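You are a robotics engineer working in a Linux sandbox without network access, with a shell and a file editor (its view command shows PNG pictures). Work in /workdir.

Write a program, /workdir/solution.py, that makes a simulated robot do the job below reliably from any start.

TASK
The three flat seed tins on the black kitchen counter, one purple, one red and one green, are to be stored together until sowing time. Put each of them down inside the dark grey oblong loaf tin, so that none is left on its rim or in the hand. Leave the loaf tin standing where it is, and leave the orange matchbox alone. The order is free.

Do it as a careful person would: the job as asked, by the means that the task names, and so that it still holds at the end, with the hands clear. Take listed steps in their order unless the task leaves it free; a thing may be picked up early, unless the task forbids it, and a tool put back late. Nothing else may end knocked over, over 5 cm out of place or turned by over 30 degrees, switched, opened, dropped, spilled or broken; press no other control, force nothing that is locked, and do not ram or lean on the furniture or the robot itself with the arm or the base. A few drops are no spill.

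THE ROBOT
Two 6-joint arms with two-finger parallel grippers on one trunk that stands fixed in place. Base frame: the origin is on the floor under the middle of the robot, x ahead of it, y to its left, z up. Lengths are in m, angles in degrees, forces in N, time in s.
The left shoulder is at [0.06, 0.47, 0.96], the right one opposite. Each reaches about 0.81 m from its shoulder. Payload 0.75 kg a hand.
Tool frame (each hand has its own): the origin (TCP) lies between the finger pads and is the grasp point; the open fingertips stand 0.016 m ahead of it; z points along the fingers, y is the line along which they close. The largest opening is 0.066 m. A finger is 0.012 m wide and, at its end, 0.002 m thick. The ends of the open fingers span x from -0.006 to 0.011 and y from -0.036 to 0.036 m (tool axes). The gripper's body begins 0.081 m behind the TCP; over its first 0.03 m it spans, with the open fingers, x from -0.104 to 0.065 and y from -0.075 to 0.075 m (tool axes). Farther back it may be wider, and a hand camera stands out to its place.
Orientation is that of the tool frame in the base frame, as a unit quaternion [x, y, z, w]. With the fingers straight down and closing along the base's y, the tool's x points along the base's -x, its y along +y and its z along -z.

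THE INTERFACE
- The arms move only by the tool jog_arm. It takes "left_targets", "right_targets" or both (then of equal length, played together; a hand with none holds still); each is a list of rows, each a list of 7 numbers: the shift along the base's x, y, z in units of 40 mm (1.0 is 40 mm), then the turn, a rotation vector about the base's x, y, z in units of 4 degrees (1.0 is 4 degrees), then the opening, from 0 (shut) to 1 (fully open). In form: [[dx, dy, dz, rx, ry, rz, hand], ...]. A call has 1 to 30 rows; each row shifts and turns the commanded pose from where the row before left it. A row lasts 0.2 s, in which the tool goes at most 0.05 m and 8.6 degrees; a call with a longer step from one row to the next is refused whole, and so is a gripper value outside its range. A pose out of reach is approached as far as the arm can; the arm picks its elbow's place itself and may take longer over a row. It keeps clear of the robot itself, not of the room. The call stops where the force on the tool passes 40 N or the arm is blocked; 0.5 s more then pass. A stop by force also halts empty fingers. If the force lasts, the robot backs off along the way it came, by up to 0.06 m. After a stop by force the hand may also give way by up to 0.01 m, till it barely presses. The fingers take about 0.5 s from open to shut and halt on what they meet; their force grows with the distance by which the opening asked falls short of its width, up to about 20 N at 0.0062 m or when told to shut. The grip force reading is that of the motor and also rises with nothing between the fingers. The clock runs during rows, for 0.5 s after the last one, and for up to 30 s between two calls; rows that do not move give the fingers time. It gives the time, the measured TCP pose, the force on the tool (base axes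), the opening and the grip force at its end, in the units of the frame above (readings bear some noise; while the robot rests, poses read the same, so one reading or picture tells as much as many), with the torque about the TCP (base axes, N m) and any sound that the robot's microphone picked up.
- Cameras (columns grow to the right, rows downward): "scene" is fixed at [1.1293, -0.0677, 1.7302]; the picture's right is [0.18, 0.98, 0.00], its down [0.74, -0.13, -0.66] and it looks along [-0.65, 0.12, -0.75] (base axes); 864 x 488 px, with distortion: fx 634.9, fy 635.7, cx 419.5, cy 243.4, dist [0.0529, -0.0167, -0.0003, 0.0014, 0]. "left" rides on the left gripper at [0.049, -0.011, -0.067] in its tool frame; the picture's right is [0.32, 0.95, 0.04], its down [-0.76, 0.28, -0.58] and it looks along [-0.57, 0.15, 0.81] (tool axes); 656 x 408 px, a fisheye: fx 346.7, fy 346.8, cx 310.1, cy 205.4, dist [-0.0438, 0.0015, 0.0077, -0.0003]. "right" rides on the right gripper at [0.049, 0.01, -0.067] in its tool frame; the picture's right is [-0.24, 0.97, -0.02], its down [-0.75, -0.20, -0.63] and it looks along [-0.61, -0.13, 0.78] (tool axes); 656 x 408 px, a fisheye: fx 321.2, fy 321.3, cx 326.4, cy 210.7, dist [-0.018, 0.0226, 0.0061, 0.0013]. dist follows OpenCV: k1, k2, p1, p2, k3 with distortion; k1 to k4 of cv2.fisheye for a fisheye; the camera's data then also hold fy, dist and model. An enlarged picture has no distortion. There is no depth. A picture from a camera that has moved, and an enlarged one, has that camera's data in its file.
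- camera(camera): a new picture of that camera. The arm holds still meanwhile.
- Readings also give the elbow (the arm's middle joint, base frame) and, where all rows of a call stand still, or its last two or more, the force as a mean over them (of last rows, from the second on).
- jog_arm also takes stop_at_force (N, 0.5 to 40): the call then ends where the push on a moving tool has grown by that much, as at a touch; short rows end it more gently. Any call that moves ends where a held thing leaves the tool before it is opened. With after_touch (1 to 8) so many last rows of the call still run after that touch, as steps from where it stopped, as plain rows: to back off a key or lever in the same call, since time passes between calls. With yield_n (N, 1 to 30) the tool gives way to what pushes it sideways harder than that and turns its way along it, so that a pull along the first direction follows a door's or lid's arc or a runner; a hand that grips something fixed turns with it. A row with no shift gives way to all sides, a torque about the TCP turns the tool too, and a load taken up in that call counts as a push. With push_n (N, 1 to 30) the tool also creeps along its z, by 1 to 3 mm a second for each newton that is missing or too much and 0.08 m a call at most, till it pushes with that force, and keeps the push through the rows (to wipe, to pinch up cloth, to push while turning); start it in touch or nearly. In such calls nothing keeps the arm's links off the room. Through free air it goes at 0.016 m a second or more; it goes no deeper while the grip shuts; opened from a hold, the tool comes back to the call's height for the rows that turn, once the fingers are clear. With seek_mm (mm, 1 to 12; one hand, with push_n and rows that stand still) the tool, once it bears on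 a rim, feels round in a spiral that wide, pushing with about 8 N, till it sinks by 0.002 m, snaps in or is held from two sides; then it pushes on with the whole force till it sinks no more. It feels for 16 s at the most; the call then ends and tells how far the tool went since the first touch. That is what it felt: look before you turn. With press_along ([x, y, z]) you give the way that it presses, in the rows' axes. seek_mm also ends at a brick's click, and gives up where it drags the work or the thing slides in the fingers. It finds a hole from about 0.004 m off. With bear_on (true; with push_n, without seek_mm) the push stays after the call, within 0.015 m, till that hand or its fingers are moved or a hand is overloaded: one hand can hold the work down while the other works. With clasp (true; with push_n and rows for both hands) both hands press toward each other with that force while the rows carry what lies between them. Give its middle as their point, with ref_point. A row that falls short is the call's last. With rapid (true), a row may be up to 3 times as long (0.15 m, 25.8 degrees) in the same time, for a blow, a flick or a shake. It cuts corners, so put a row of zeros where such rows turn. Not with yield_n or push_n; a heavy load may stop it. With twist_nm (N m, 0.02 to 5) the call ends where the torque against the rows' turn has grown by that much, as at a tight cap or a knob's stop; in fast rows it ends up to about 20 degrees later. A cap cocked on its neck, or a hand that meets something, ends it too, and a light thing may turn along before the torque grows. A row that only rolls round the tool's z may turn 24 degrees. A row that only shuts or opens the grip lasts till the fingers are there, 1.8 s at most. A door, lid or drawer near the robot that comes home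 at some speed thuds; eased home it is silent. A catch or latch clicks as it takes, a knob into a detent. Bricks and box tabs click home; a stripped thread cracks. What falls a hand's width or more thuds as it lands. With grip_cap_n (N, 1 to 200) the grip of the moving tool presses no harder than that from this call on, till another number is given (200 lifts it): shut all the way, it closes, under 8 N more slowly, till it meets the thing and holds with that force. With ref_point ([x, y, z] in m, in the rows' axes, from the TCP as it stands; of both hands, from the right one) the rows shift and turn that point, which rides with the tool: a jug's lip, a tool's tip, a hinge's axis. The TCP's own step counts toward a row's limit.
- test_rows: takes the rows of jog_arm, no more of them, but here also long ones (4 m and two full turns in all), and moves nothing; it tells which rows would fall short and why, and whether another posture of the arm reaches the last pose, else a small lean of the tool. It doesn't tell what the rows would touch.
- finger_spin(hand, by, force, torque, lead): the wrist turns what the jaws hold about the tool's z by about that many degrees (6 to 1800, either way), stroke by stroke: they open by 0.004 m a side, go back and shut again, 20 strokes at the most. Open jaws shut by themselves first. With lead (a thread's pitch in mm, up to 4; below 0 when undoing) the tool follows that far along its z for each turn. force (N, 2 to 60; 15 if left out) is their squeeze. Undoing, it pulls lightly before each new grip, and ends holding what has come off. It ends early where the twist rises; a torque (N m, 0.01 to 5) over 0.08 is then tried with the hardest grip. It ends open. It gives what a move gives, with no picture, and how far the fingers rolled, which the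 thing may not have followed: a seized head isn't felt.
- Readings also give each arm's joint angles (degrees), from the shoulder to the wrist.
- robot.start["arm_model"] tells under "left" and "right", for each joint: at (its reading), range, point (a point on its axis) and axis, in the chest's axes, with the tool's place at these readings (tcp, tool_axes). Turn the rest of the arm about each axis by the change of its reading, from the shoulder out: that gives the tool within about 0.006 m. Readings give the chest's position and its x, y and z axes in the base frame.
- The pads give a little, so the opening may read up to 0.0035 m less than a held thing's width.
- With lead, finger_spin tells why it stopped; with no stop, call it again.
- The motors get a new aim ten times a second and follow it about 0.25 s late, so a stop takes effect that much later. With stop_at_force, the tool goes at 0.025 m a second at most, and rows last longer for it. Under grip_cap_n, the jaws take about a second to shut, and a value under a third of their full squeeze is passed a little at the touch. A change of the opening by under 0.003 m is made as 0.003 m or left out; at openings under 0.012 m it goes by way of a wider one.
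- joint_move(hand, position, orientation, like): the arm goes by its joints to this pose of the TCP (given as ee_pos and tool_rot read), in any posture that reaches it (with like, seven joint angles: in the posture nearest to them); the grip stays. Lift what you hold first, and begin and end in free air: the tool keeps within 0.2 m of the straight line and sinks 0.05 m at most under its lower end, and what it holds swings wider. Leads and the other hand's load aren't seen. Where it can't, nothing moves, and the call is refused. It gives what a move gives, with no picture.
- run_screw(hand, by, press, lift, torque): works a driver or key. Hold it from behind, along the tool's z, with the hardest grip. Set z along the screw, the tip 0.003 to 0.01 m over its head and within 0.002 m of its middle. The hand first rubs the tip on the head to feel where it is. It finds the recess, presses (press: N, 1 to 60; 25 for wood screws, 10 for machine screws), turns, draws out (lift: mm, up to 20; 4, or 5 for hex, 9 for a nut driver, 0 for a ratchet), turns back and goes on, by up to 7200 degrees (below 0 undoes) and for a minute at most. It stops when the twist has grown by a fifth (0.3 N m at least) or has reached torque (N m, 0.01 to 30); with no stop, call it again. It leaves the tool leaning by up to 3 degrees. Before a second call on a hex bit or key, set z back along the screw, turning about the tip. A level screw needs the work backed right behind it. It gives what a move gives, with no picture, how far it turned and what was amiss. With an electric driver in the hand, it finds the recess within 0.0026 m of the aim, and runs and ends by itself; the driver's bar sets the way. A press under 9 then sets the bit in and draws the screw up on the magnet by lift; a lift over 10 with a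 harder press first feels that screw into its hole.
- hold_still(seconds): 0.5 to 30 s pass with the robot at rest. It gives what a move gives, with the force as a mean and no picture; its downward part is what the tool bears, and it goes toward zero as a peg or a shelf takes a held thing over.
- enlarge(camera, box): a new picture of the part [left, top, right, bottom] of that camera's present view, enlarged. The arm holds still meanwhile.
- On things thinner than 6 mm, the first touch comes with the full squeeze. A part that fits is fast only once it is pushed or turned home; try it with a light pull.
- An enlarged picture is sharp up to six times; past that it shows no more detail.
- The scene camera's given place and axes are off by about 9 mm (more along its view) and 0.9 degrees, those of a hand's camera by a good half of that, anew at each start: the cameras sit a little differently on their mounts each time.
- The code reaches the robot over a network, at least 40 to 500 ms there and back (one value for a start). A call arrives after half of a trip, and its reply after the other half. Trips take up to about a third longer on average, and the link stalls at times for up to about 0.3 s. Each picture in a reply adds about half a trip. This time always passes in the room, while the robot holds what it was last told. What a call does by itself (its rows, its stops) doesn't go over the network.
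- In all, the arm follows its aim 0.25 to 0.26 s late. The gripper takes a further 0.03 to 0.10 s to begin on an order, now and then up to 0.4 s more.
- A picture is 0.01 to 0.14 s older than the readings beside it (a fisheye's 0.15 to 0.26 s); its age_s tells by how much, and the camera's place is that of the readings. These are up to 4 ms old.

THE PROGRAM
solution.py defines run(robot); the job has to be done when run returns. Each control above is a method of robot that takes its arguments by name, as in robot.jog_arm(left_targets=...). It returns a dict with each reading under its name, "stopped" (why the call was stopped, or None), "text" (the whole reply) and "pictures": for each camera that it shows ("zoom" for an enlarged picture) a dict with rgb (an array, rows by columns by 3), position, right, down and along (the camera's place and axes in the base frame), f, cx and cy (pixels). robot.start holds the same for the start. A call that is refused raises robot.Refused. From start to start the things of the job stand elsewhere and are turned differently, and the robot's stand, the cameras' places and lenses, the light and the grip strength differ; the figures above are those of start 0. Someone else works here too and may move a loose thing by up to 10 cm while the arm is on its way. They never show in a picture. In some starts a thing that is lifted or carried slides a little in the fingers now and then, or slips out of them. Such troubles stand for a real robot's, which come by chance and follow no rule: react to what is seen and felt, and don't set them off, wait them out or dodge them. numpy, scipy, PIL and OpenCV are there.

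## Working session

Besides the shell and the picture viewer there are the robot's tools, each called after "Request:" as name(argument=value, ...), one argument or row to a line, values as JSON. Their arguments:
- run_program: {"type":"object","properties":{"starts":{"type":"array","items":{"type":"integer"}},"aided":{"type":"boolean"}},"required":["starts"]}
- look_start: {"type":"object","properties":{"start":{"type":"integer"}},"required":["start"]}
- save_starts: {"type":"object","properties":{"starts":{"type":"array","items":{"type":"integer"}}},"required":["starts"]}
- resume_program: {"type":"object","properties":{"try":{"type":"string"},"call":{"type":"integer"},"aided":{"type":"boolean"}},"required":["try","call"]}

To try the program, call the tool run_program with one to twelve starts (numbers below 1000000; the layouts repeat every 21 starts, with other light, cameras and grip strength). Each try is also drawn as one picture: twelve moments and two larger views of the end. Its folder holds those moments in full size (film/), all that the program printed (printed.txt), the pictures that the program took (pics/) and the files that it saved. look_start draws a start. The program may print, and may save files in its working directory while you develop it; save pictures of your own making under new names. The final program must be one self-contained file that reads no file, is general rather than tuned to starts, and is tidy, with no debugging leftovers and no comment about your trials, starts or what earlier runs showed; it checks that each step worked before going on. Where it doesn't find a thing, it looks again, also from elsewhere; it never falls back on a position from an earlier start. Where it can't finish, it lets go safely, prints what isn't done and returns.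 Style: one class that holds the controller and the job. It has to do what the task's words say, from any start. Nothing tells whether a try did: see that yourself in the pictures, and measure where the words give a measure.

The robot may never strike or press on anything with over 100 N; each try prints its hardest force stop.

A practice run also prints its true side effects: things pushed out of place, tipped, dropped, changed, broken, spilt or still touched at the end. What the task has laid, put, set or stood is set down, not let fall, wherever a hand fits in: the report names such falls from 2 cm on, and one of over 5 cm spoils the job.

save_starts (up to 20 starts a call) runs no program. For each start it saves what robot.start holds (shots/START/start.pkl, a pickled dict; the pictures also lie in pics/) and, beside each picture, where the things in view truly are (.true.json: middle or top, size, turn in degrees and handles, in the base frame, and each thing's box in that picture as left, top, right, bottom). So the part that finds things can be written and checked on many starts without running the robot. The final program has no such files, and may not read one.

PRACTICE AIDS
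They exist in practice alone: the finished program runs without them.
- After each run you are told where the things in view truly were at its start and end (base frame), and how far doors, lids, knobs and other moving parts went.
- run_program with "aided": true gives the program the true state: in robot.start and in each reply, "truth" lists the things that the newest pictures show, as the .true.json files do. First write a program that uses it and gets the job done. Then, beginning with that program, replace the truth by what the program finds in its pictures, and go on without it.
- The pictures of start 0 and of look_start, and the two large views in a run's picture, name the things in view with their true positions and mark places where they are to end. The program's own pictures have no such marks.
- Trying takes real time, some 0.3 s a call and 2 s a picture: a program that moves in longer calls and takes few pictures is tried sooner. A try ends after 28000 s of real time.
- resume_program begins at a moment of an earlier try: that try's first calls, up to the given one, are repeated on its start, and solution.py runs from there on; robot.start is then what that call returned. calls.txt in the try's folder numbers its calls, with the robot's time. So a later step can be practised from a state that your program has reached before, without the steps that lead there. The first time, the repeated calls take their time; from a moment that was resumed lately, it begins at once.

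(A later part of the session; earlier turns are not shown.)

```bash
cd /workdir && cat src/p6_job.py
```

```text
    # ------------------------------------------------------------ the steps of the job

    def is_near(self, hand, pose, tolerance):
        """Whether the TCP is within so many mm of a pose: level across the jaws, along them, and in height."""
        error, closing = origin(self.pose(hand)) - origin(pose), unit(pose[:3, 1] * [1, 1, 0])
        return np.all(abs(np.array([np.cross(closing, UP), closing, UP]) @ error) < np.multiply(tolerance, MM))

    def settle(self, hand, pose, tolerance, pace, tries=3):
        """Moves to a pose and makes up for what the soft joints fall short. Tells whether nothing stopped it."""
        for _ in range(tries):
            if not self.move(hand, pose, pace):
                return False
            if self.is_near(hand, pose, tolerance):
                break
        return True

    def has_moved(self, thing, before):
        now = self.pose(thing)
        return norm(origin(now) - origin(before)) > 12 * MM or norm(turn_between(before, now)) > 8 * DEG

    def holds(self, hand):
        return self.opening[hand] == 0 and self.gap(hand) > self.size("tin")[2] - 7 * MM

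    def forget(self, name):
        self.lost_at[name] = [origin(self.pose(name))]
        del self.holder[name]

    @staticmethod
    def nearest_hand(point):
        return min(HANDS, key=lambda hand: norm(point - SHOULDER[hand]))

    def haul(self, name):
        """How far the arm that is nearest to a tin has to reach for the loaf tin."""
        return norm(origin(self.pose("loaf")) - SHOULDER[self.nearest_hand(origin(self.pose(name)))])

    def inspect(self, hand, point):
        """Looks down on a point with a hand's camera, the other arm out of the way. Gives the things seen."""
        self.park(OTHER[hand])
        self.lift(hand)
        self.opening[hand] = FULL_GAP
        self.travel(hand, self.plan_view(hand, point))
        return self.look(hand)

    def approach(self, hand, name, local, stages):
        """Steers the tool by pictures to a pose in a tin's frame, in stages of (rise, tolerance).
        Tells whether it got there with the tin still in its place."""
        planned, height = self.pose(name), self.terrain(without=name)

        def goal(rise):
            tool = self.pose(name) @ local
            closing = unit(tool[:3, 1] * [1, 1, 0])
            back = closing * (closing @ tool[:3, 2]) - tool[:3, 2]
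            tool = shift(rise * back / back[2] * [1, 1, 0]) @ tool
            clear = self.overlap(height, tool, self.gripper(hand, self.opening[hand]), 3) if rise > 0.04 else 0
            return self.raised(hand, tool, max(clear, rise))

        if not self.travel(hand, goal(stages[0][0])):
            return False
        for rise, tolerance in stages:
            for _ in range(3):
                if not self.settle(hand, goal(rise), 0.75 * np.array(tolerance), 0.005 + 0.15 * rise, 3 if rise else 1):
                    return False
                if name not in self.look(hand) or self.has_moved(name, planned):
                    return False
                if self.is_near(hand, goal(rise), tolerance):
                    break
                if not self.is_near(hand, goal(rise), 9 + rise / MM):
                    return False
        return True

    def pick_up(self, hand, name, grip):
        """Grips a tin (with the tool at grip in its frame) and lifts it. Tells whether it is in the hand."""
        width = self.grip_width(self.pose(name))
        self.opening[hand] = min(width + 0.02, FULL_GAP)
        stages = ((0.06, (15, 8, 15)), (0.023, (5, 2, 4)), (0, (6, 4, 2.5)))
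        if not self.approach(hand, name, grip, stages):
            return False
        self.set_fingers(hand, 0.0)
        if abs(self.gap(hand) - width) > 7 * MM:
            return False
        held = inv(self.pose(hand)) @ self.pose(name)
        between = held[:3, abs(held[1, :3]).argmax()]
        squared = nudge(np.r_[0, 0, 0, np.cross(between, [0, np.sign(between[1]), 0])]) @ held
        self.hand_over(name, hand, self.pose(hand) @ make_pose(squared[:3, :3], origin(held) * [1, 0, 1]),
                       1.2 * MM, 2.5 * DEG)
        return self.lift(hand) and self.holds(hand)

    def set_down(self, hand, name):
        """Lowers the held tin into the loaf tin, looking at both on the way, and lets go.
        Tells whether it got that far."""
        plan, rises = None, []
        for _ in range(14):
            loaf, held = self.pose("loaf"), inv(self.pose(hand)) @ self.pose(name)
            self.look(hand)
            if rises or not plan:
                if "loaf" not in self.look("scene", origin(loaf) + 0.05 * UP):
                    self.look("scene")
            if plan and (self.has_moved("loaf", loaf) or self.has_moved(name, self.pose(hand) @ held)):
                plan = None
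            afresh = plan is None
            plan = self.plan_set_down(hand, inv(self.pose(hand)) @ self.pose(name), self.terrain(), plan)
            if afresh:
                rises, arrived = [0.05, 0.015], self.travel(hand, plan.pose)
            elif rises:
                arrived = self.settle(hand, self.raised(hand, plan.pose, rises.pop(0)), (2.5, 2.5, 6), 0.01)
            else:
                self.settle(hand, plan.pose, (4, 4, 2), 0.004, 2)
                return self.release(hand, name)
            if not self.holds(hand):
                return False
            if not arrived:
                plan = None
        return False

    def release(self, hand, name):
        """Opens the fingers just enough for the tin to lie down. Tells whether they still had it."""
        if not self.holds(hand):
            return False
        self.set_fingers(hand, self.gap(hand) + 7 * MM)
        tin = self.pose(name)
        place = np.r_[tin[:2, 3], self.terrain()(origin(tin)) + self.size("tin")[2] / 2]
        self.hand_over(name, "loaf", shift(place) @ turn("z", np.arctan2(tin[1, 0], tin[0, 0])), 7 * MM, 10 * DEG)
        self.belief = loosened(self.belief, "loaf", [2 * MM, 2 * MM, 1 * DEG])
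        return True

    def push(self, hand, name, path):
        """Lowers the shut fingers beside a tin and pushes it along a path given in its frame."""
        if self.approach(hand, name, path[0], [(0.045, (15, 15, 15))]):
            start, *onward = self.pose(name) @ path
            self.set_fingers(hand, PUSHING_GAP)
            if all(self.settle(hand, self.raised(hand, start, rise), (3, 3, 2.5), 0.005) for rise in (0.02, 0)):
                self.trace(hand, onward, 0.004)

    def carry(self, hand, name, path):
        """Takes a tin over into the loaf tin and looks whether it lies there; failing that, puts it back."""
        home = self.pose(name) @ path[0]
        stored = self.pick_up(hand, name, path[0]) and self.set_down(hand, name)
        if self.holder[name] == hand and self.holds(hand) and self.travel(hand, home):
            tin = home @ inv(self.pose(hand)) @ self.pose(name)
            rise = self.overlap(self.terrain(), tin, tin_points(self.size("tin")), 1)
            self.move(hand, self.raised(hand, home, max(rise, 0)), 0.005)
        if self.opening[hand] == 0:
            self.set_fingers(hand, self.gap(hand) + 8 * MM)
        if self.holder[name] == hand or stored and name not in self.inspect(hand, origin(self.pose(name))):
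            self.forget(name)

    def store(self, name):
        """One attempt at getting a tin into the loaf tin, or at least to a better place."""
        hand = self.nearest_hand(origin(self.pose(name)))
        if name not in self.inspect(hand, origin(self.pose(name))):
            self.forget(name)
        elif not self.is_inside(name):
            plan = self.plan_step(name)
            if plan.hand != hand:
                self.inspect(plan.hand, origin(self.pose(name)))
                plan = self.plan_step(name)
            if plan.cost < HOPELESS:
                self.park(OTHER[plan.hand])
                plan.step(plan.hand, name, plan.path)
                self.lift(plan.hand)

    def search_for(self, thing):
        """Looks for a thing from the scene camera with the arms away, then from above wherever it may be.
        Tells whether it was found."""
        for hand in HANDS:
            self.park(hand)
        if thing in self.look("scene"):
            return True
        spots = [*self.glimpses.get(thing, [])[:2], *self.lost_at.get(thing, []),
                 *transform(self.pose("loaf"), LOOKOUTS)]
        spots = np.multiply(spots, [1, 1, 0]) + origin(self.pose("counter"))
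        return any(thing in self.inspect(self.nearest_hand(spot), spot) for spot in spots)

    def next_thing(self, attempts):
        """What to see to next, if anything. What is missing comes first, then the tins beside
        the arm that is nearer to the loaf tin, for it to fill the far end."""
        waiting = [name for name in TINS if not self.is_inside(name)] if self.loaf_found else ["loaf"]
        return min((thing for thing in waiting if attempts[thing] < MOST_ATTEMPTS), default=None,
                   key=lambda thing: (attempts[thing] // 3, thing in self.holder and self.haul(thing)))

    def work(self):
        """Sees to one thing after another, until a look with both arms away shows nothing more to do."""
        attempts = dict.fromkeys(TINS + ("loaf",), 0)
        for hand in HANDS:
            self.take_command(hand, inverse(hand, shift(SHOULDER[hand] + PARKED) @ turn("y", np.pi)))
            self.parked.add(hand)
        self.look("scene")
        while thing := self.next_thing(attempts):
            attempts[thing] += 1
            if thing in self.holder:
                self.store(thing)
            elif not self.search_for(thing):
                attempts[thing] += 3
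            if not self.next_thing(attempts):
                for hand in HANDS:
                    self.park(hand)
            self.look("scene")

    def run(self):
        try:
            self.work()
        except self.robot.Refused as refusal:
            print(f"Stopped early, because the robot refused a call: {refusal}")
        left_out = [name for name in TINS if not self.is_inside(name)]
        if not self.loaf_found:
            print("Not done: the loaf tin was not found, so no seed tin is stored.")
        elif left_out:
            print(f"Not done: these seed tins were not seen inside the loaf tin: {', '.join(left_out)}.")
        else:
            print("Done: all three seed tins lie inside the loaf tin.")


def run(robot):
    SeedTinJob(robot).run()
```

```bash
cd /workdir && cat src/p5_plan.py
```

```text
    # ------------------------------------------------------------ planning (costs are in mm of fall)

    def terrain(self, without=None):
        """A function that gives the height of what lies under points, widened by a margin in mm."""
        loaf, size, level = self.pose("loaf"), self.size("loaf"), self.value("counter")[0]
        corner, cells = origin(loaf) * [1, 1, 0] - [0.4, 0.5, 0], (801, 1001)
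        ground = lattice(corner, corner + [0.8, 1.0, 0], cells + (1,))
        out = outside_rim(transform(inv(loaf), ground), size)
        wall = np.interp(out, [-WALL_INSET, -RIM_HALF], [LOAF_FLOOR, size[2]])
        heights = level + wall * (out < RIM_HALF)
        for name, holder in self.holder.items():
            if name != without and holder not in HANDS:
                near = norm(ground - origin(self.pose(name)) * [1, 1, 0], axis=1) < 0.06
                heights[near] = np.maximum(heights[near], box_top(self.pose(name), self.size("tin"), ground[near]))
        maps = {0: heights.reshape(cells[::-1]).astype(np.float32)}
        if self.matchbox is not None:
            box = np.zeros_like(maps[0])
            paint_hull(box, (self.matchbox - corner)[:, :2] / MM, float(level + 0.035))
            maps[0] = np.maximum(maps[0], box)

        def height(points, margin=0):
            if margin not in maps:
                maps[margin] = cv2.dilate(maps[0], cv2.getStructuringElement(cv2.MORPH_ELLIPSE, (2 * margin + 1,) * 2))
            column, row = (np.clip(((points[..., k] - corner[k]) / MM + 0.5).astype(int), 0, cells[k] - 1)
                           for k in (0, 1))
            return maps[margin][row, column]

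        return height

    @staticmethod
    def overlap(height, pose, points, margin):
        """How far points at a pose would have to rise to be clear of the terrain."""
        placed = transform(pose, points)
        return (height(placed, margin) - placed[..., 2]).max(-1)

    def gripper(self, hand, gap):
        """The gripper's points, with some air under all but the fingertips."""
        points = gripper_points(gap, origin(self.mount[hand] @ nudge(self.value((hand, "mount")))))
        return points + np.interp(points[:, 2:], [-0.06, 0.01], [3 * MM, 0]) * UP

    def strain(self, hand, pose):
        """The cost of a pose for being near or beyond the ends of the joints' travel."""
        joints = self.joints_for(hand, pose)
        excess = abs(joints - np.clip(joints, *JOINT_COMFORT)) / DEG
        stretch = np.clip(1 - joints[..., 2] / (45 * DEG), 0, 0.6)
        return (0.5 * excess + 0.3 * excess ** 2).sum(-1) + 4 * stretch

    def plan_view(self, hand, point):
        """A pose above everything from which the hand's camera looks steeply down on a point."""
        aim = unit(np.array([0.0, -0.12, 1.0]))

        def poses(rows):
            yaw, pitch, roll, side, far = rows.T
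            axes = turn("z", yaw) @ turn("y", np.pi + pitch) @ turn("x", roll)
            sight = far[..., None] * unit(aim + side[..., None] * [1, 0, 0])
            return shift(point) @ axes @ shift(-origin(self.mount[hand] @ shift(sight)))

        def cost(rows):
            tool = poses(rows)
            slant = np.arccos(unit(origin(tool @ self.mount[hand]) - point)[:, 2])
            way = abs(self.joints_for(hand, tool) - self.joints[hand]).max(1)
            low = np.maximum(self.travel_height(hand) - tool[:, 2, 3], 0)
            return (3 * self.strain(hand, tool) + 5 * low / MM + 40 * slant ** 2 + 2 * way
                    + 20 * rows[:, 3] ** 2 + 60 * rows[:, 4] + 5 * (rows[:, 1:3] ** 2).sum(1))

        return poses(search(cost, [-np.pi, -0.6, -0.6, -0.5, 0.18], [np.pi, 0.6, 0.6, 0.5, 0.4], 2000)[0])

    def plan_set_down(self, hand, held, height, near=None):
        """The tool pose at which a tin (at held in the tool frame) rests in the loaf tin, and its cost.
        Low, flat places are cheap, and so are those that leave floor for a second tin at the near end."""
        loaf, size, tin_size = self.pose("loaf"), self.size("loaf"), self.size("tin")
        gripper, tin = self.gripper(hand, abs(held[1, :3]).round() @ tin_size + 5 * MM), tin_points(tin_size)
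        floor, hauls = loaf[2, 3] + LOAF_FLOOR, np.array([self.haul(name) for name in self.holder])
        first_of_two = "loaf" not in self.holder.values() and np.sum(hauls < FLOOR_REACH) > 1

        def poses(rows):
            x, y, yaw, pitch, roll = rows.T
            tool = (loaf @ shift(np.stack([x, y, 0 * x], -1)) @ turn("z", yaw) @ turn("x", roll)
                    @ turn("y", np.pi + pitch) @ shift(-origin(held)))
            by_tin = self.overlap(height, tool @ held, tin, 1)
            rise = np.maximum(by_tin, self.overlap(height, tool, gripper, 3))
            return shift(rise[..., None] * UP) @ tool

        def cost(rows):
            tool = poses(rows)
            placed = tool @ held
            corners = transform(inv(loaf) @ placed, tin)
            support = height(origin(placed)[:, None] + lattice([-0.006] * 3, [0.006] * 3, (2, 2, 1))).min(1)
            fall, pile = (placed[:, 2, 3] - tin_size[2] / 2 - support) / MM, (support - floor) / tin_size[2]
            beyond = outside_rim(corners, size).max(1) + RIM_HALF + 6 * MM
            room = (corners[..., 1] * np.sign(loaf[0, 1])).min(1) + size[1] / 2 - RIM_HALF - WALL_INSET
            cramped = np.interp(room - tin_size[1], [0.01, 0.025, 0.05], [1, 0.3, 0])
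            return (self.strain(hand, tool) + 0.5 * fall + 0.2 * np.maximum(fall - 11, 0) ** 2 + 4 * pile + 5 * pile ** 2
                    + 10 * np.maximum(beyond, 0) / MM + 25 * (1 - abs(placed[:, 2, 2]))
                    + 3 * (1 + tool[:, 2, 2]) - 30 * abs(rows[:, 1]) + 14 * first_of_two * cramped)

        bound = np.array([0.025, size[1] / 2 - 0.04, np.pi, 0.9, 0.7])
        if near is None:
            row, total = search(cost, -bound, bound)
        else:
            bound = np.array([0.008, 0.01, 0.1, 0.1, 0.1])
            row, total = search(lambda rows: cost(rows) + 2 * norm((rows - near.row) / bound, axis=1),
                                near.row - bound, near.row + bound, 1200)
        return SimpleNamespace(pose=poses(row), cost=total, row=row)

    @staticmethod
    def grip_frame(tin, side):
        """Tool axes at a tin's middle: closing across its width (its thickness if it is on edge), pointing down."""
        closing = np.where(abs(tin[..., 2, :1]) < 0.7, tin[..., :3, 0], tin[..., :3, 2]) * np.sign(side)[..., None]
        down = unit(closing * closing[..., 2:] - UP)
        return make_pose(np.stack([np.cross(closing, down), closing, down], -1), origin(tin))

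    def grip_width(self, tin):
        return self.size("tin")[0 if abs(tin[2, 0]) < 0.7 else 2]

    def grips(self, hand, tin, width, rows, height, onward):
        """Tool poses and costs of grips on a tin; rows: side, pitch, roll, twist, offset from its middle."""
        side, pitch, roll, twist, offset = rows.T
        tool = (self.grip_frame(tin, side) @ shift(offset[..., None] * [1, 0, 0]) @ turn("z", twist)
                @ turn("x", roll) @ turn("y", pitch) @ shift(-PINCH))
        gap = min(width + 0.02, FULL_GAP)
        rise = np.maximum(self.overlap(height, tool, self.gripper(hand, gap), 3) + 1.5 * MM, 0)
        tool = shift(rise[..., None] * UP) @ tool
        high = (rise + gap / 2 * abs(np.sin(roll))) / MM
        room = (gap - width / np.cos(twist) - 0.012 * abs(np.tan(twist)) - 0.012 * abs(roll)) / MM
        return tool, (self.strain(hand, tool) + np.interp(pitch, PITCHES, onward[hand]) + 0.5 * high + 0.6 * high ** 2
                      + 60 * twist ** 2 + 2 * np.maximum(min(7, (gap - width) / MM) - room, 0) ** 2
                      + 5 * pitch ** 2 + 0.05 * (offset / MM) ** 2)

    def set_down_costs(self, hand, height):
        """What the set-down costs for each pitch of the grip."""
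        grips = shift(PINCH) @ turn("y", -PITCHES) @ turn("z", np.pi / 2)
        return np.array([self.plan_set_down(hand, held, height).cost for held in grips])

    def plan_grip(self, hand, name, height, onward):
        """The best grip on a tin, as the tool's pose in the tin's frame, and its cost."""
        tin = self.pose(name)
        width = self.grip_width(tin)
        row, cost = search(lambda rows: self.grips(hand, tin, width, rows, height, onward)[1],
                           [-1, PITCHES[0], -0.15, -0.25, -0.012], [1, PITCHES[-1], 0.15, 0.25, 0.012])
        return SimpleNamespace(step=self.carry, hand=hand, cost=cost, row=row,
                               path=inv(tin) @ self.grips(hand, tin, width, row[None], height, onward)[0])

    def pushes(self, tin, rows):
        """The poses of a tin and of the tool through straight pushes (by step and row), and the risk of
        slipping off; rows: which side, place along it, the push's slant and length, the tool's three turns."""
        side, place, slant, length, yaw, pitch, roll = rows.T
        size, face = self.size("tin"), turn("z", np.floor(side) * np.pi / 2)
        depth, half, _ = abs(size / 2 @ face[:, :3, :3]).T
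        axes = inv(make_pose(tin[:3, :3], 0) @ face) @ turn("z", yaw) @ turn("y", np.pi + pitch) @ turn("x", roll)
        tip, root = (transform(axes, finger_corners(PUSHING_GAP)[:, k, [0, 3]].reshape(-1, 3)) for k in (0, 1))
        rise = 4 * MM - size[2] / 2 - tip[..., 2].min(1)
        shares = (0.25 * size[2] - rise[:, None] - tip[..., 2]) / np.maximum((root - tip)[..., 2], 9 * MM)
        edges = tip + (root - tip) * np.maximum(shares, 0)[..., None]
        start = np.c_[depth - edges[..., 0].min(1), place * half - edges[..., 1].mean(1), rise]
        way, moved, risk = -turn("z", slant)[:, :3, 0], [shift(0 * start)], 0
        places = start + np.linspace(0, length, 13)[..., None] * way
        for at in places[1:]:
            back = moved[-1][:, :3, :3]
            local, heading = (edges + (at - origin(moved[-1]))[:, None]) @ back, (way[:, None] @ back)[:, 0]
            finger = local[np.arange(len(rows)), local[..., 0].argmin(1)] * [1, 1, 0]
            shove = heading * (np.maximum(depth - finger[:, 0], 0) / np.maximum(-heading[:, 0], 0.3))[:, None]
            arm = finger - shove
            swing = np.cross(arm, shove)[:, 2] / (FRICTION_RADIUS ** 2 + (arm ** 2).sum(1))
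            step = shift(finger) @ turn("z", swing) @ shift(-arm)
            moved.append(moved[-1] @ step)
            risk += np.maximum(abs(unit(origin(step))[:, 1]) - 0.4, 0) + np.maximum(abs(arm[:, 1]) / half - 0.7, 0)
        tools = tin @ face @ shift(np.r_[[start - 8 * MM * way], places[::3]]) @ axes
        return tin @ face @ np.array(moved[::3]) @ inv(face), tools, risk

    def plan_push(self, hand, taker, name, height, onward):
        """The tool's poses (in the tin's frame) that push a tin to where the hand taker grips it easily."""
        tin, size = self.pose(name), self.size("tin")
        gripper, outline = self.gripper(hand, PUSHING_GAP), tin_points(size)[1::2]
        whole, to_loaf = self.terrain(), inv(self.pose("loaf"))
        ground = np.concatenate([*transform(to_loaf @ [tin, *self.firm_ground], outline), rim_line(self.size("loaf"))])

        def cost(rows):
            tins, tools, risk = self.pushes(tin, rows[:, :7])
            grip = np.pad(rows[:, 7:], ((0, 0), (0, 3)))
            nearly, fully = (self.grips(taker, end, size[0], grip, height, onward)[1] for end in tins[-2:])
            hits = [self.overlap(whole, tools[0], gripper, 3), *self.overlap(height, tools[1::2], gripper, 5),
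                    self.overlap(height, tins[2], outline, 0), self.overlap(height, tins[4], outline, 12)]
            spin = np.ptp(self.joints_for(hand, tools[::5])[..., 5], axis=0)
            end = origin(to_loaf @ tins[-1])
            unknown = norm(end - np.clip(end, ground.min(0), ground.max(0)), axis=1)
            return (10 + 30 * np.log1p((0.3 * nearly + 0.7 * fully) / 30) + self.strain(hand, tools[::5]).sum(0)
                    + np.dot([20, 20, 20, 20, 1, 1], np.maximum(np.add(hits, 2 * MM), 0)) / MM
                    + 100 * (spin > np.pi) + unknown / MM
                    + 8 * risk + 40 * rows[:, 3] + 6 * (rows[:, 5:7] ** 2).sum(1))

        row, total = search(cost, [0, -1.1, -0.8, 0.015, -np.pi, -0.9, -0.6, -1, -0.6],
                            [4, 1.1, 0.8, 0.14, np.pi, 0.9, 0.6, 1, 0.6], 12000)
        return SimpleNamespace(step=self.push, hand=hand, cost=total, row=row,
                               path=inv(tin) @ self.pushes(tin, row[None, :7])[1][:, 0])

    def plan_step(self, name):
        """The best thing to do with a tin: to carry it with either hand, or to push it to a better place first."""
        height, tin = self.terrain(without=name), self.pose(name)
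        costs = np.array([self.set_down_costs(hand, height) for hand in HANDS])
        onward = dict(zip(HANDS, costs - costs.min()))
        plans = [self.plan_grip(hand, name, height, onward) for hand in HANDS]
        if min(plan.cost for plan in plans) > 20 and tin[2, 3] < self.pose("counter")[2, 3] + 6 * MM:
            plans += [self.plan_push(hand, taker, name, height, onward) for taker in HANDS
                      for hand in {taker, self.nearest_hand(origin(tin))} if onward[taker].min() < 40]
        return min(plans, key=lambda plan: plan.cost)
```

```bash
cd /workdir && cat src/p3_belief.py
```

```text
class SeedTinJob:
    """Looks, plans and moves the arms until all three seed tins lie in the loaf tin."""

    def __init__(self, robot):
        self.robot = robot
        means, deviations = map(np.concatenate, zip(*UNKNOWNS.values()))
        self.belief = SimpleNamespace(mean=means, cov=np.diag(deviations ** 2))
        self.holder = {}        # for each tin that is found: "counter", "loaf" or a hand
        self.loaf_found = False
        self.matchbox = None    # its outline on the counter
        self.glimpses = {}      # where the scene camera last showed each tin's colour
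        self.lost_at = {}       # where each tin was when it was lost from sight
        self.firm_ground = []   # poses at which tins have lain on the counter
        self.reading = robot.start
        self.joints = {hand: inverse(hand, self.read_pose(hand)) for hand in HANDS}
        self.command = dict(self.joints)
        self.heading = {hand: np.zeros(6) for hand in HANDS}
        self.friction = {hand: JOINT_FRICTION.copy() for hand in HANDS}
        self.extra_sag = {hand: np.zeros(6) for hand in HANDS}
        self.opening = {hand: FULL_GAP for hand in HANDS}
        self.parked = set()
        pictures = robot.start["pictures"]
        self.mount = {hand: inv(self.read_pose(hand)) @ given_pose(pictures[hand]) for hand in HANDS}
        self.finger_fields = {hand: [edge_field(pictures[hand])] for hand in HANDS}

    # ------------------------------------------------------------ what is believed

    def read_pose(self, hand):
        return make_pose(Rotation.from_quat(self.reading[f"{hand}_tool_rot"]).as_matrix(),
                         self.reading[f"{hand}_ee_pos"])

    def gap(self, hand):
        return self.reading[f"{hand}_finger_gap"]

    def value(self, name, state=None):
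        return (self.belief.mean if state is None else state)[..., SLOT[name]]

    def size(self, thing, state=None):
        width, ratio, height = np.moveaxis(self.value(f"{thing} size", state), -1, 0)
        return np.stack([width, width * ratio, height], -1)

    def rim_level(self):
        return self.value("counter")[0] + self.size("loaf")[2]

    def arm_errors(self, hand, state=None):
        """An arm's joint zeros and gains, and the error poses at its base and at its tool."""
        zeros, gains, base, tool, play = (self.value((hand, part), state)
                                          for part in ("zeros", "gains", "base", "tool", "play"))
        return zeros, gains, shift(base), shift(tool) @ nudge(play)

    def tool_at(self, hand, joints, state=None):
        """Where the tool truly is when the joints read so."""
        zeros, gains, base, tool = self.arm_errors(hand, state)
        return base @ forward(hand, joints + zeros + gains * (joints - JOINT_MIDDLE)) @ tool

    def joints_for(self, hand, pose):
        """What the joints have to read for the tool to be truly at a pose."""
        zeros, gains, base, tool = self.arm_errors(hand)
        return (inverse(hand, inv(base) @ pose @ inv(tool)) - zeros + gains * JOINT_MIDDLE) / (1 + gains)

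    def reachable(self, hand, pose, reach=FULL_REACH):
        _, _, base, tool = self.arm_errors(hand)
        return base @ lean_to_reach(hand, inv(base) @ pose @ inv(tool), reach) @ tool

    def pose(self, thing, state=None, holder=None):
        """The pose of a hand, a tin, the loaf tin's foot, or the level of flat tins on the counter."""
        if thing in HANDS:
            return self.tool_at(thing, self.joints[thing], state)
        level = self.value("counter", state) * UP
        if thing == "counter":
            return shift(level + self.size("tin", state) * UP / 2)
        own = self.value(thing, state)
        if thing == "loaf":
            return shift(level + own * [1, 1, 0]) @ turn("z", own[..., 2])
        return (self.pose(holder or self.holder[thing], state) @ shift(own[..., :3])
                @ turn("z", own[..., 3]) @ turn("x", own[..., 4]) @ turn("y", own[..., 5]))

    def eye(self, view, state=None):
        if view.camera in HANDS:
            error = self.value((view.camera, "mount"), state)
            return self.tool_at(view.camera, view.joints, state) @ self.mount[view.camera] @ nudge(error)
        place = shift(view.picture["position"])
        return place @ nudge(self.value("scene", state)) @ inv(place) @ given_pose(view.picture)

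    def hand_over(self, name, holder, pose, spread, swing):
        """From now on a tin goes with this holder; it is about at this pose."""
        local = inv(self.pose(holder)) @ pose
        angles = [np.arctan2(-local[0, 1], local[1, 1]), np.arcsin(np.clip(local[2, 1], -1, 1)),
                  np.arctan2(-local[2, 0], local[2, 2])]
        self.holder[name] = holder
        self.belief = restarted(self.belief, name, np.r_[origin(local), angles],
                                np.r_[np.ones(3) * spread, np.ones(3) * swing])

    def is_inside(self, name):
        if name not in self.holder or not self.loaf_found:
            return False
        local, size = inv(self.pose("loaf")) @ self.pose(name), self.size("loaf")
        corners = transform(local, tin_points(self.size("tin")))
        return outside_rim(corners, size).max() < RIM_HALF and local[2, 3] < size[2] - 8 * MM

    # ------------------------------------------------------------ looking

    def take_view(self, camera, zoom_on=None):
        """A new picture, made ready for measuring; the scene's may be enlarged round a point."""
        if zoom_on is None:
            picture = self.robot.camera(camera=camera)["pictures"][camera]
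        else:
            whole = self.robot.start["pictures"][camera]
            point = transform(inv(self.eye(SimpleNamespace(camera=camera, picture=whole))), zoom_on[None])[0]
            last = np.subtract(whole["rgb"].shape[1::-1], 1)
            half = np.minimum(np.array([0.3, 0.17]) * whole["f"] / point[2], last / 2)
            middle = np.clip(project(whole, point), half, last - half)
            box = [int(edge) for edge in np.r_[middle - half, middle + half]]
            picture = self.robot.enlarge(camera=camera, box=box)["pictures"]["zoom"]
        view = SimpleNamespace(camera=camera, picture=picture, rgb=white_balanced(picture),
                               shade=np.log(picture["rgb"].mean(2, dtype=np.float32) + 8),
                               coarse=camera == "scene" and zoom_on is None)
        view.colours = {name: colour_patches(view.rgb, name) for name in TINS + ("orange",)}
        if camera in HANDS:
            view.joints = self.joints[camera] = inverse(camera, given_pose(picture) @ inv(self.mount[camera]))
            if camera in self.finger_fields and self.opening[camera] == FULL_GAP:
                self.calibrate_mount(view)
        return view

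    def pixels(self, view, pose, points):
        return project(view.picture, transform(inv(self.eye(view)) @ pose, points))

    def hidden(self, view, thing):
        """A mask of the picture's border and of whatever may be in front of a thing."""
        mask = np.pad(np.zeros(np.subtract(view.shade.shape, 2), np.uint8), 1, constant_values=1)
        for hand in HANDS if view.camera == "scene" else [view.camera]:
            for finger in finger_corners(self.gap(hand))[..., :3, :]:
                for near, far in zip(finger, finger[1:]):
                    paint_hull(mask, self.pixels(view, self.pose(hand), np.linspace(near, far, 6)))
            if view.camera == "scene":
                body = lattice([-0.07, -0.06, -0.25], [0.04, 0.06, -0.07], (2, 2, 2))
                paint_hull(mask, self.pixels(view, self.pose(hand), body))
        top = self.pose(thing)[2, 3] + 5 * MM if thing in self.holder else self.rim_level()
        for name in self.holder:
            if self.pose(name)[2, 3] > top:
                paint_hull(mask, self.pixels(view, self.pose(name), tin_surface(self.size("tin"))))
        if thing != "loaf" and self.holder.get(thing) not in HANDS:
            rim = rim_line(self.size("loaf") + np.array([[2.4], [-2.4]]) * [RIM_HALF, RIM_HALF, 0])
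            cv2.fillPoly(mask, np.round(self.pixels(view, self.pose("loaf"), rim)).astype(np.int32), 1)
        return cv2.dilate(mask, np.ones((7, 7) if view.coarse else (11, 11)))

    def calibrate_mount(self, view):
        """Finds how a hand's camera truly sits, from where it sees the edges of the fingers."""
        hand, picture = view.camera, view.picture
        self.finger_fields[hand].append(edge_field(picture))
        field = np.mean(self.finger_fields[hand], 0)
        points, directions = finger_edges(self.gap(hand))

        def pixels(error, places=points):
            return project(picture, transform(inv(self.mount[hand] @ nudge(error)), places))

        normals = unit(pixels(np.zeros(6), points + 1e-4 * directions) - pixels(np.zeros(6)))[:, ::-1] * [1, -1]
        blurred, bound = cv2.GaussianBlur(field, (0, 0), 2.5), np.r_[[18 * MM] * 3, 0, 0, 0]
        error, _ = search(lambda rows: -edge_strength(blurred, pixels(rows), normals).mean(1), -bound, bound, 12000)
        for reach in (8, 4, 3):
            steps = np.arange(-reach, reach, 0.2)
            lines = pixels(error)[:, None] + steps[:, None] * normals[:, None]
            strength = ndimage.gaussian_filter1d(edge_strength(field, lines, normals[:, None]), 4, axis=1)
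            found, clear = lines[np.arange(len(lines)), strength.argmax(1)], strength.max(1) > 0.15
            fit = updated(self.belief, lambda state: clear * (
                (pixels(self.value((hand, "mount"), state)) - found) * normals).sum(-1) / 1.5)
            error = self.value((hand, "mount"), fit.mean)
        if np.mean(clear & (abs(fit.misses) < 1)) > 0.5:
            self.belief = fit
            del self.finger_fields[hand]

    def fit_rim(self, view, belief):
        """The belief with the rim fitted to the picture, and the share of the rim that supports it."""

        def rim(state):
            return transform(inv(self.eye(view, state)) @ self.pose("loaf", state),
                             rim_line(self.size("loaf", state)))

        points = rim(belief.mean)
        along = unit(np.roll(points, -1, 0) - np.roll(points, 1, 0))
        across, sideways = unit(np.cross(along, self.eye(view)[2, :3])), unit(np.cross(along, points))
        facing, pixels = (across * sideways).sum(1), project(view.picture, points)
        shown = (sample(self.hidden(view, "loaf"), pixels) == 0) & (abs(facing) > 0.35)
        shown &= np.ptp(sample(view.rgb, pixels), axis=1) < 0.12
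        if shown.sum() < 24:
            return SimpleNamespace(support=0.0)
        root = np.linalg.cholesky(belief.cov)
        slopes = ((rim(belief.mean + 1e-4 * root.T) - points) * sideways).sum(-1)[:, shown] / facing[shown] / 1e-4
        points, along, across = points[shown], along[shown], across[shown]
        _, spread, modes = np.linalg.svd(slopes, full_matrices=False)
        modes, step = spread[:8, None] * modes[:8], 0.3 * MM
        half = int(min(3.5 * norm(modes, axis=0).max() + 9 * MM, 0.09) / step)
        steps, each = np.arange(-half, half + 1) * step, np.arange(len(points))
        ridge = ridge_profiles(view, points, along, across, steps)
        blurred = ndimage.gaussian_filter1d(ridge, 3, axis=1)

        def cost(rows):
            cells = np.clip(np.round(rows @ modes / step).astype(int) + half, 0, 2 * half)
            return 0.003 * (rows ** 2).sum(1) - blurred[each, cells].mean(1)

        offsets = search(cost, [-3.5] * 8, [3.5] * 8, 12000)[0] @ modes
        ridge = ridge * (abs(steps - offsets[:, None]) < 2.5 * MM)
        clear = ridge.max(1) > 0.2
        planes = unit(np.cross(along, points + steps[ridge.argmax(1), None] * across))
        noise = np.hypot(1.5 * MM, 1.5 * norm(points, axis=1) / view.picture["f"])
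        fit = updated(belief, lambda state: clear * (rim(state)[..., shown, :] * planes).sum(-1) / noise)
        fit.support = np.mean(clear & (abs(fit.misses) < 0.7)) * (fit.surprise < 35)
        return fit

    def see_loaf(self, view):
        """Measures the loaf tin; the scene camera also looks for it elsewhere. Tells whether it was seen."""
        fit = SimpleNamespace(support=0.0)
        if self.loaf_found:
            fit = self.fit_rim(view, loosened(self.belief, "loaf", [0.3 * MM, 0.3 * MM, 0.1 * DEG]))
        if (view.camera == "scene" or not self.loaf_found) and fit.support < 0.9:
            place = find_rim(view, self.eye(view), self.rim_level(), self.size("loaf"))
            place[2] += np.pi * np.round((self.value("loaf")[2] - place[2]) / np.pi)
            anew = self.fit_rim(view, restarted(self.belief, "loaf", place, [0.02, 0.02, 3 * DEG]))
            if anew.support > fit.support + 0.08:
                fit = anew
        if fit.support < 0.62:
            return False
        self.belief, self.loaf_found = fit, True
        return True

    def patches(self, view, colour):
        """The patches of a colour round the loaf tin, with their outlines and areas if on the counter."""
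        found = []
        for hull in view.colours[colour][1]:
            ground = on_level(self.eye(view), rays_of(view.picture, hull), self.pose("counter")[2, 3])
            middle, area = ground.mean(0), cv2.contourArea(ground[:, :2].astype(np.float32))
            if norm(middle - origin(self.pose("loaf"))) < 0.55 and middle[0] > 0.2 and 0.0003 < area < 0.03:
                found.append(SimpleNamespace(hull=hull, ground=ground, middle=middle, area=area))
        return found

    def outline(self, view, name, hull, middle):
        """The rays to those parts of a tin's outline that lie near a hull and that nothing hides."""
        spacing = 3.4 * MM * view.picture["f"] / norm(middle - origin(self.eye(view)))
        pixels = sharp_outline(view.rgb, view.colours[name][0], hull, spacing)
        if len(pixels):
            pixels = pixels[sample(self.hidden(view, name), pixels) == 0]
        return rays_of(view.picture, pixels)

    def outlines(self, view, name):
        """The outlines of the largest patches that may be this tin."""
        if self.holder.get(name) in HANDS:
            return [self.outline(view, name, hull, origin(self.pose(name))) for hull in view.colours[name][1][:2]]
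        return [self.outline(view, name, patch.hull, patch.middle) for patch in self.patches(view, name)[:4]]

    def fit_tin(self, view, name, rays, belief, holder):
        """The belief with a tin fitted to an outline, and the share of the outline that agrees."""
        far = norm(origin(self.eye(view)) - origin(self.pose(name, belief.mean, holder)))
        noise = np.hypot(0.7 * MM / far, 1.6 / view.picture["f"])
        fit = updated(belief, lambda state: miss_angles(
            inv(self.pose(name, state, holder)) @ self.eye(view, state), rays, self.size("tin", state)) / noise)
        fit.agreement = np.mean(1 / (1 + fit.misses ** 4)) - np.mean(fit.misses > 3)
        return fit

    def see_tin(self, view, name):
        """Measures a tin near where it is believed to be. Tells whether it was there."""
        holder, pose = self.holder[name], self.pose(name)
        expected = hull_of(self.pixels(view, pose, tin_surface(self.size("tin"))))
        outlines = self.outlines(view, name) + [self.outline(view, name, expected, origin(pose))]
        drifts = [[0.2, 0.2, 0, 0.3, 0, 0]] + {"loaf": [[6, 6, 4, 8, 8, 8]], view.camera: [[7, 1, 7, 4, 20, 4]]}.get(holder, [])
        for drift in drifts:
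            belief = loosened(self.belief, name, np.multiply(drift, [MM] * 3 + [DEG] * 3))
            fits = [self.fit_tin(view, name, rays, belief, holder) for rays in outlines if len(rays) >= 20]
            fits = [fit for fit in fits if fit.agreement > 0.65 and fit.surprise < 25]
            if fits:
                self.belief = max(fits, key=lambda fit: fit.agreement * len(fit.misses))
                return True
        return False

    def find_tin(self, view, name):
        """Takes a tin to be where an outline shows it: flat on the counter or, failing that, anyhow."""
        outlines, level = self.outlines(view, name), self.pose("counter")[2, 3]
        for lies in (FLAT,) if view.coarse else (FLAT, ANYHOW):
            fewest, needed = (45, 0.75) if name in self.holder or not view.coarse else (30, 0.6)
            fits = []
            for rays, (rise, *tilt), yaw in product(outlines, lies["ways"], np.arange(4) * np.pi / 4):
                if len(rays) >= fewest:
                    spot = on_level(self.eye(view), rays.mean(0)[None], level + rise)[0]
                    anew = restarted(self.belief, name, [*spot[:2], rise, yaw, *tilt], lies["deviation"])
                    fits.append(self.fit_tin(view, name, rays, anew, "counter"))
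            fits = [fit for fit in fits if fit.agreement - 0.004 * fit.surprise > needed
                    and -0.01 < self.value(name, fit.mean)[2] < 0.1]
            if fits:
                self.belief = max(fits, key=lambda fit: fit.agreement * len(fit.misses) - 0.3 * fit.surprise)
                if len(self.belief.misses) < 55:
                    self.belief = loosened(self.belief, name, [8 * MM, 8 * MM, 0, 15 * DEG, 0, 0])
                self.holder[name] = "counter"
                if outside_rim(origin(inv(self.pose("loaf")) @ self.pose(name)), self.size("loaf")) < -0.02:
                    self.hand_over(name, "loaf", self.pose(name), 5 * MM, 8 * DEG)
                elif lies is FLAT:
                    self.firm_ground.append(self.pose(name))
                return True
        return False

    def see_matchbox(self, view):
        """Keeps the outline of the most vivid orange patch that is about as large as a matchbox."""
        boxes = [patch for patch in self.patches(view, "orange") if 0.002 < patch.area < 0.014]
        if boxes:
            self.matchbox = max(boxes, key=lambda box: np.ptp(sample(view.rgb, box.hull.mean(0)[None]))).ground

    def look(self, camera, zoom_on=None):
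        """Takes a picture and brings the belief up to date. Gives the things that it shows."""
        view, seen = self.take_view(camera, zoom_on), set()
        if camera == "scene" and self.see_loaf(view):
            seen.add("loaf")
        nearest_first = sorted(self.holder, key=lambda name: norm(origin(self.pose(name)) - origin(self.eye(view))))
        seen.update([name for name in nearest_first if self.see_tin(view, name)])
        if camera != "scene" and self.see_loaf(view):
            seen.add("loaf")
        loose = [name for name in TINS if name not in seen and self.holder.get(name) not in HANDS]
        seen.update([name for name in loose if self.find_tin(view, name)])
        if view.coarse:
            self.see_matchbox(view)
            self.glimpses = {name: [patch.middle for patch in self.patches(view, name) if patch.area < 0.009]
                             for name in TINS}
        return seen
```

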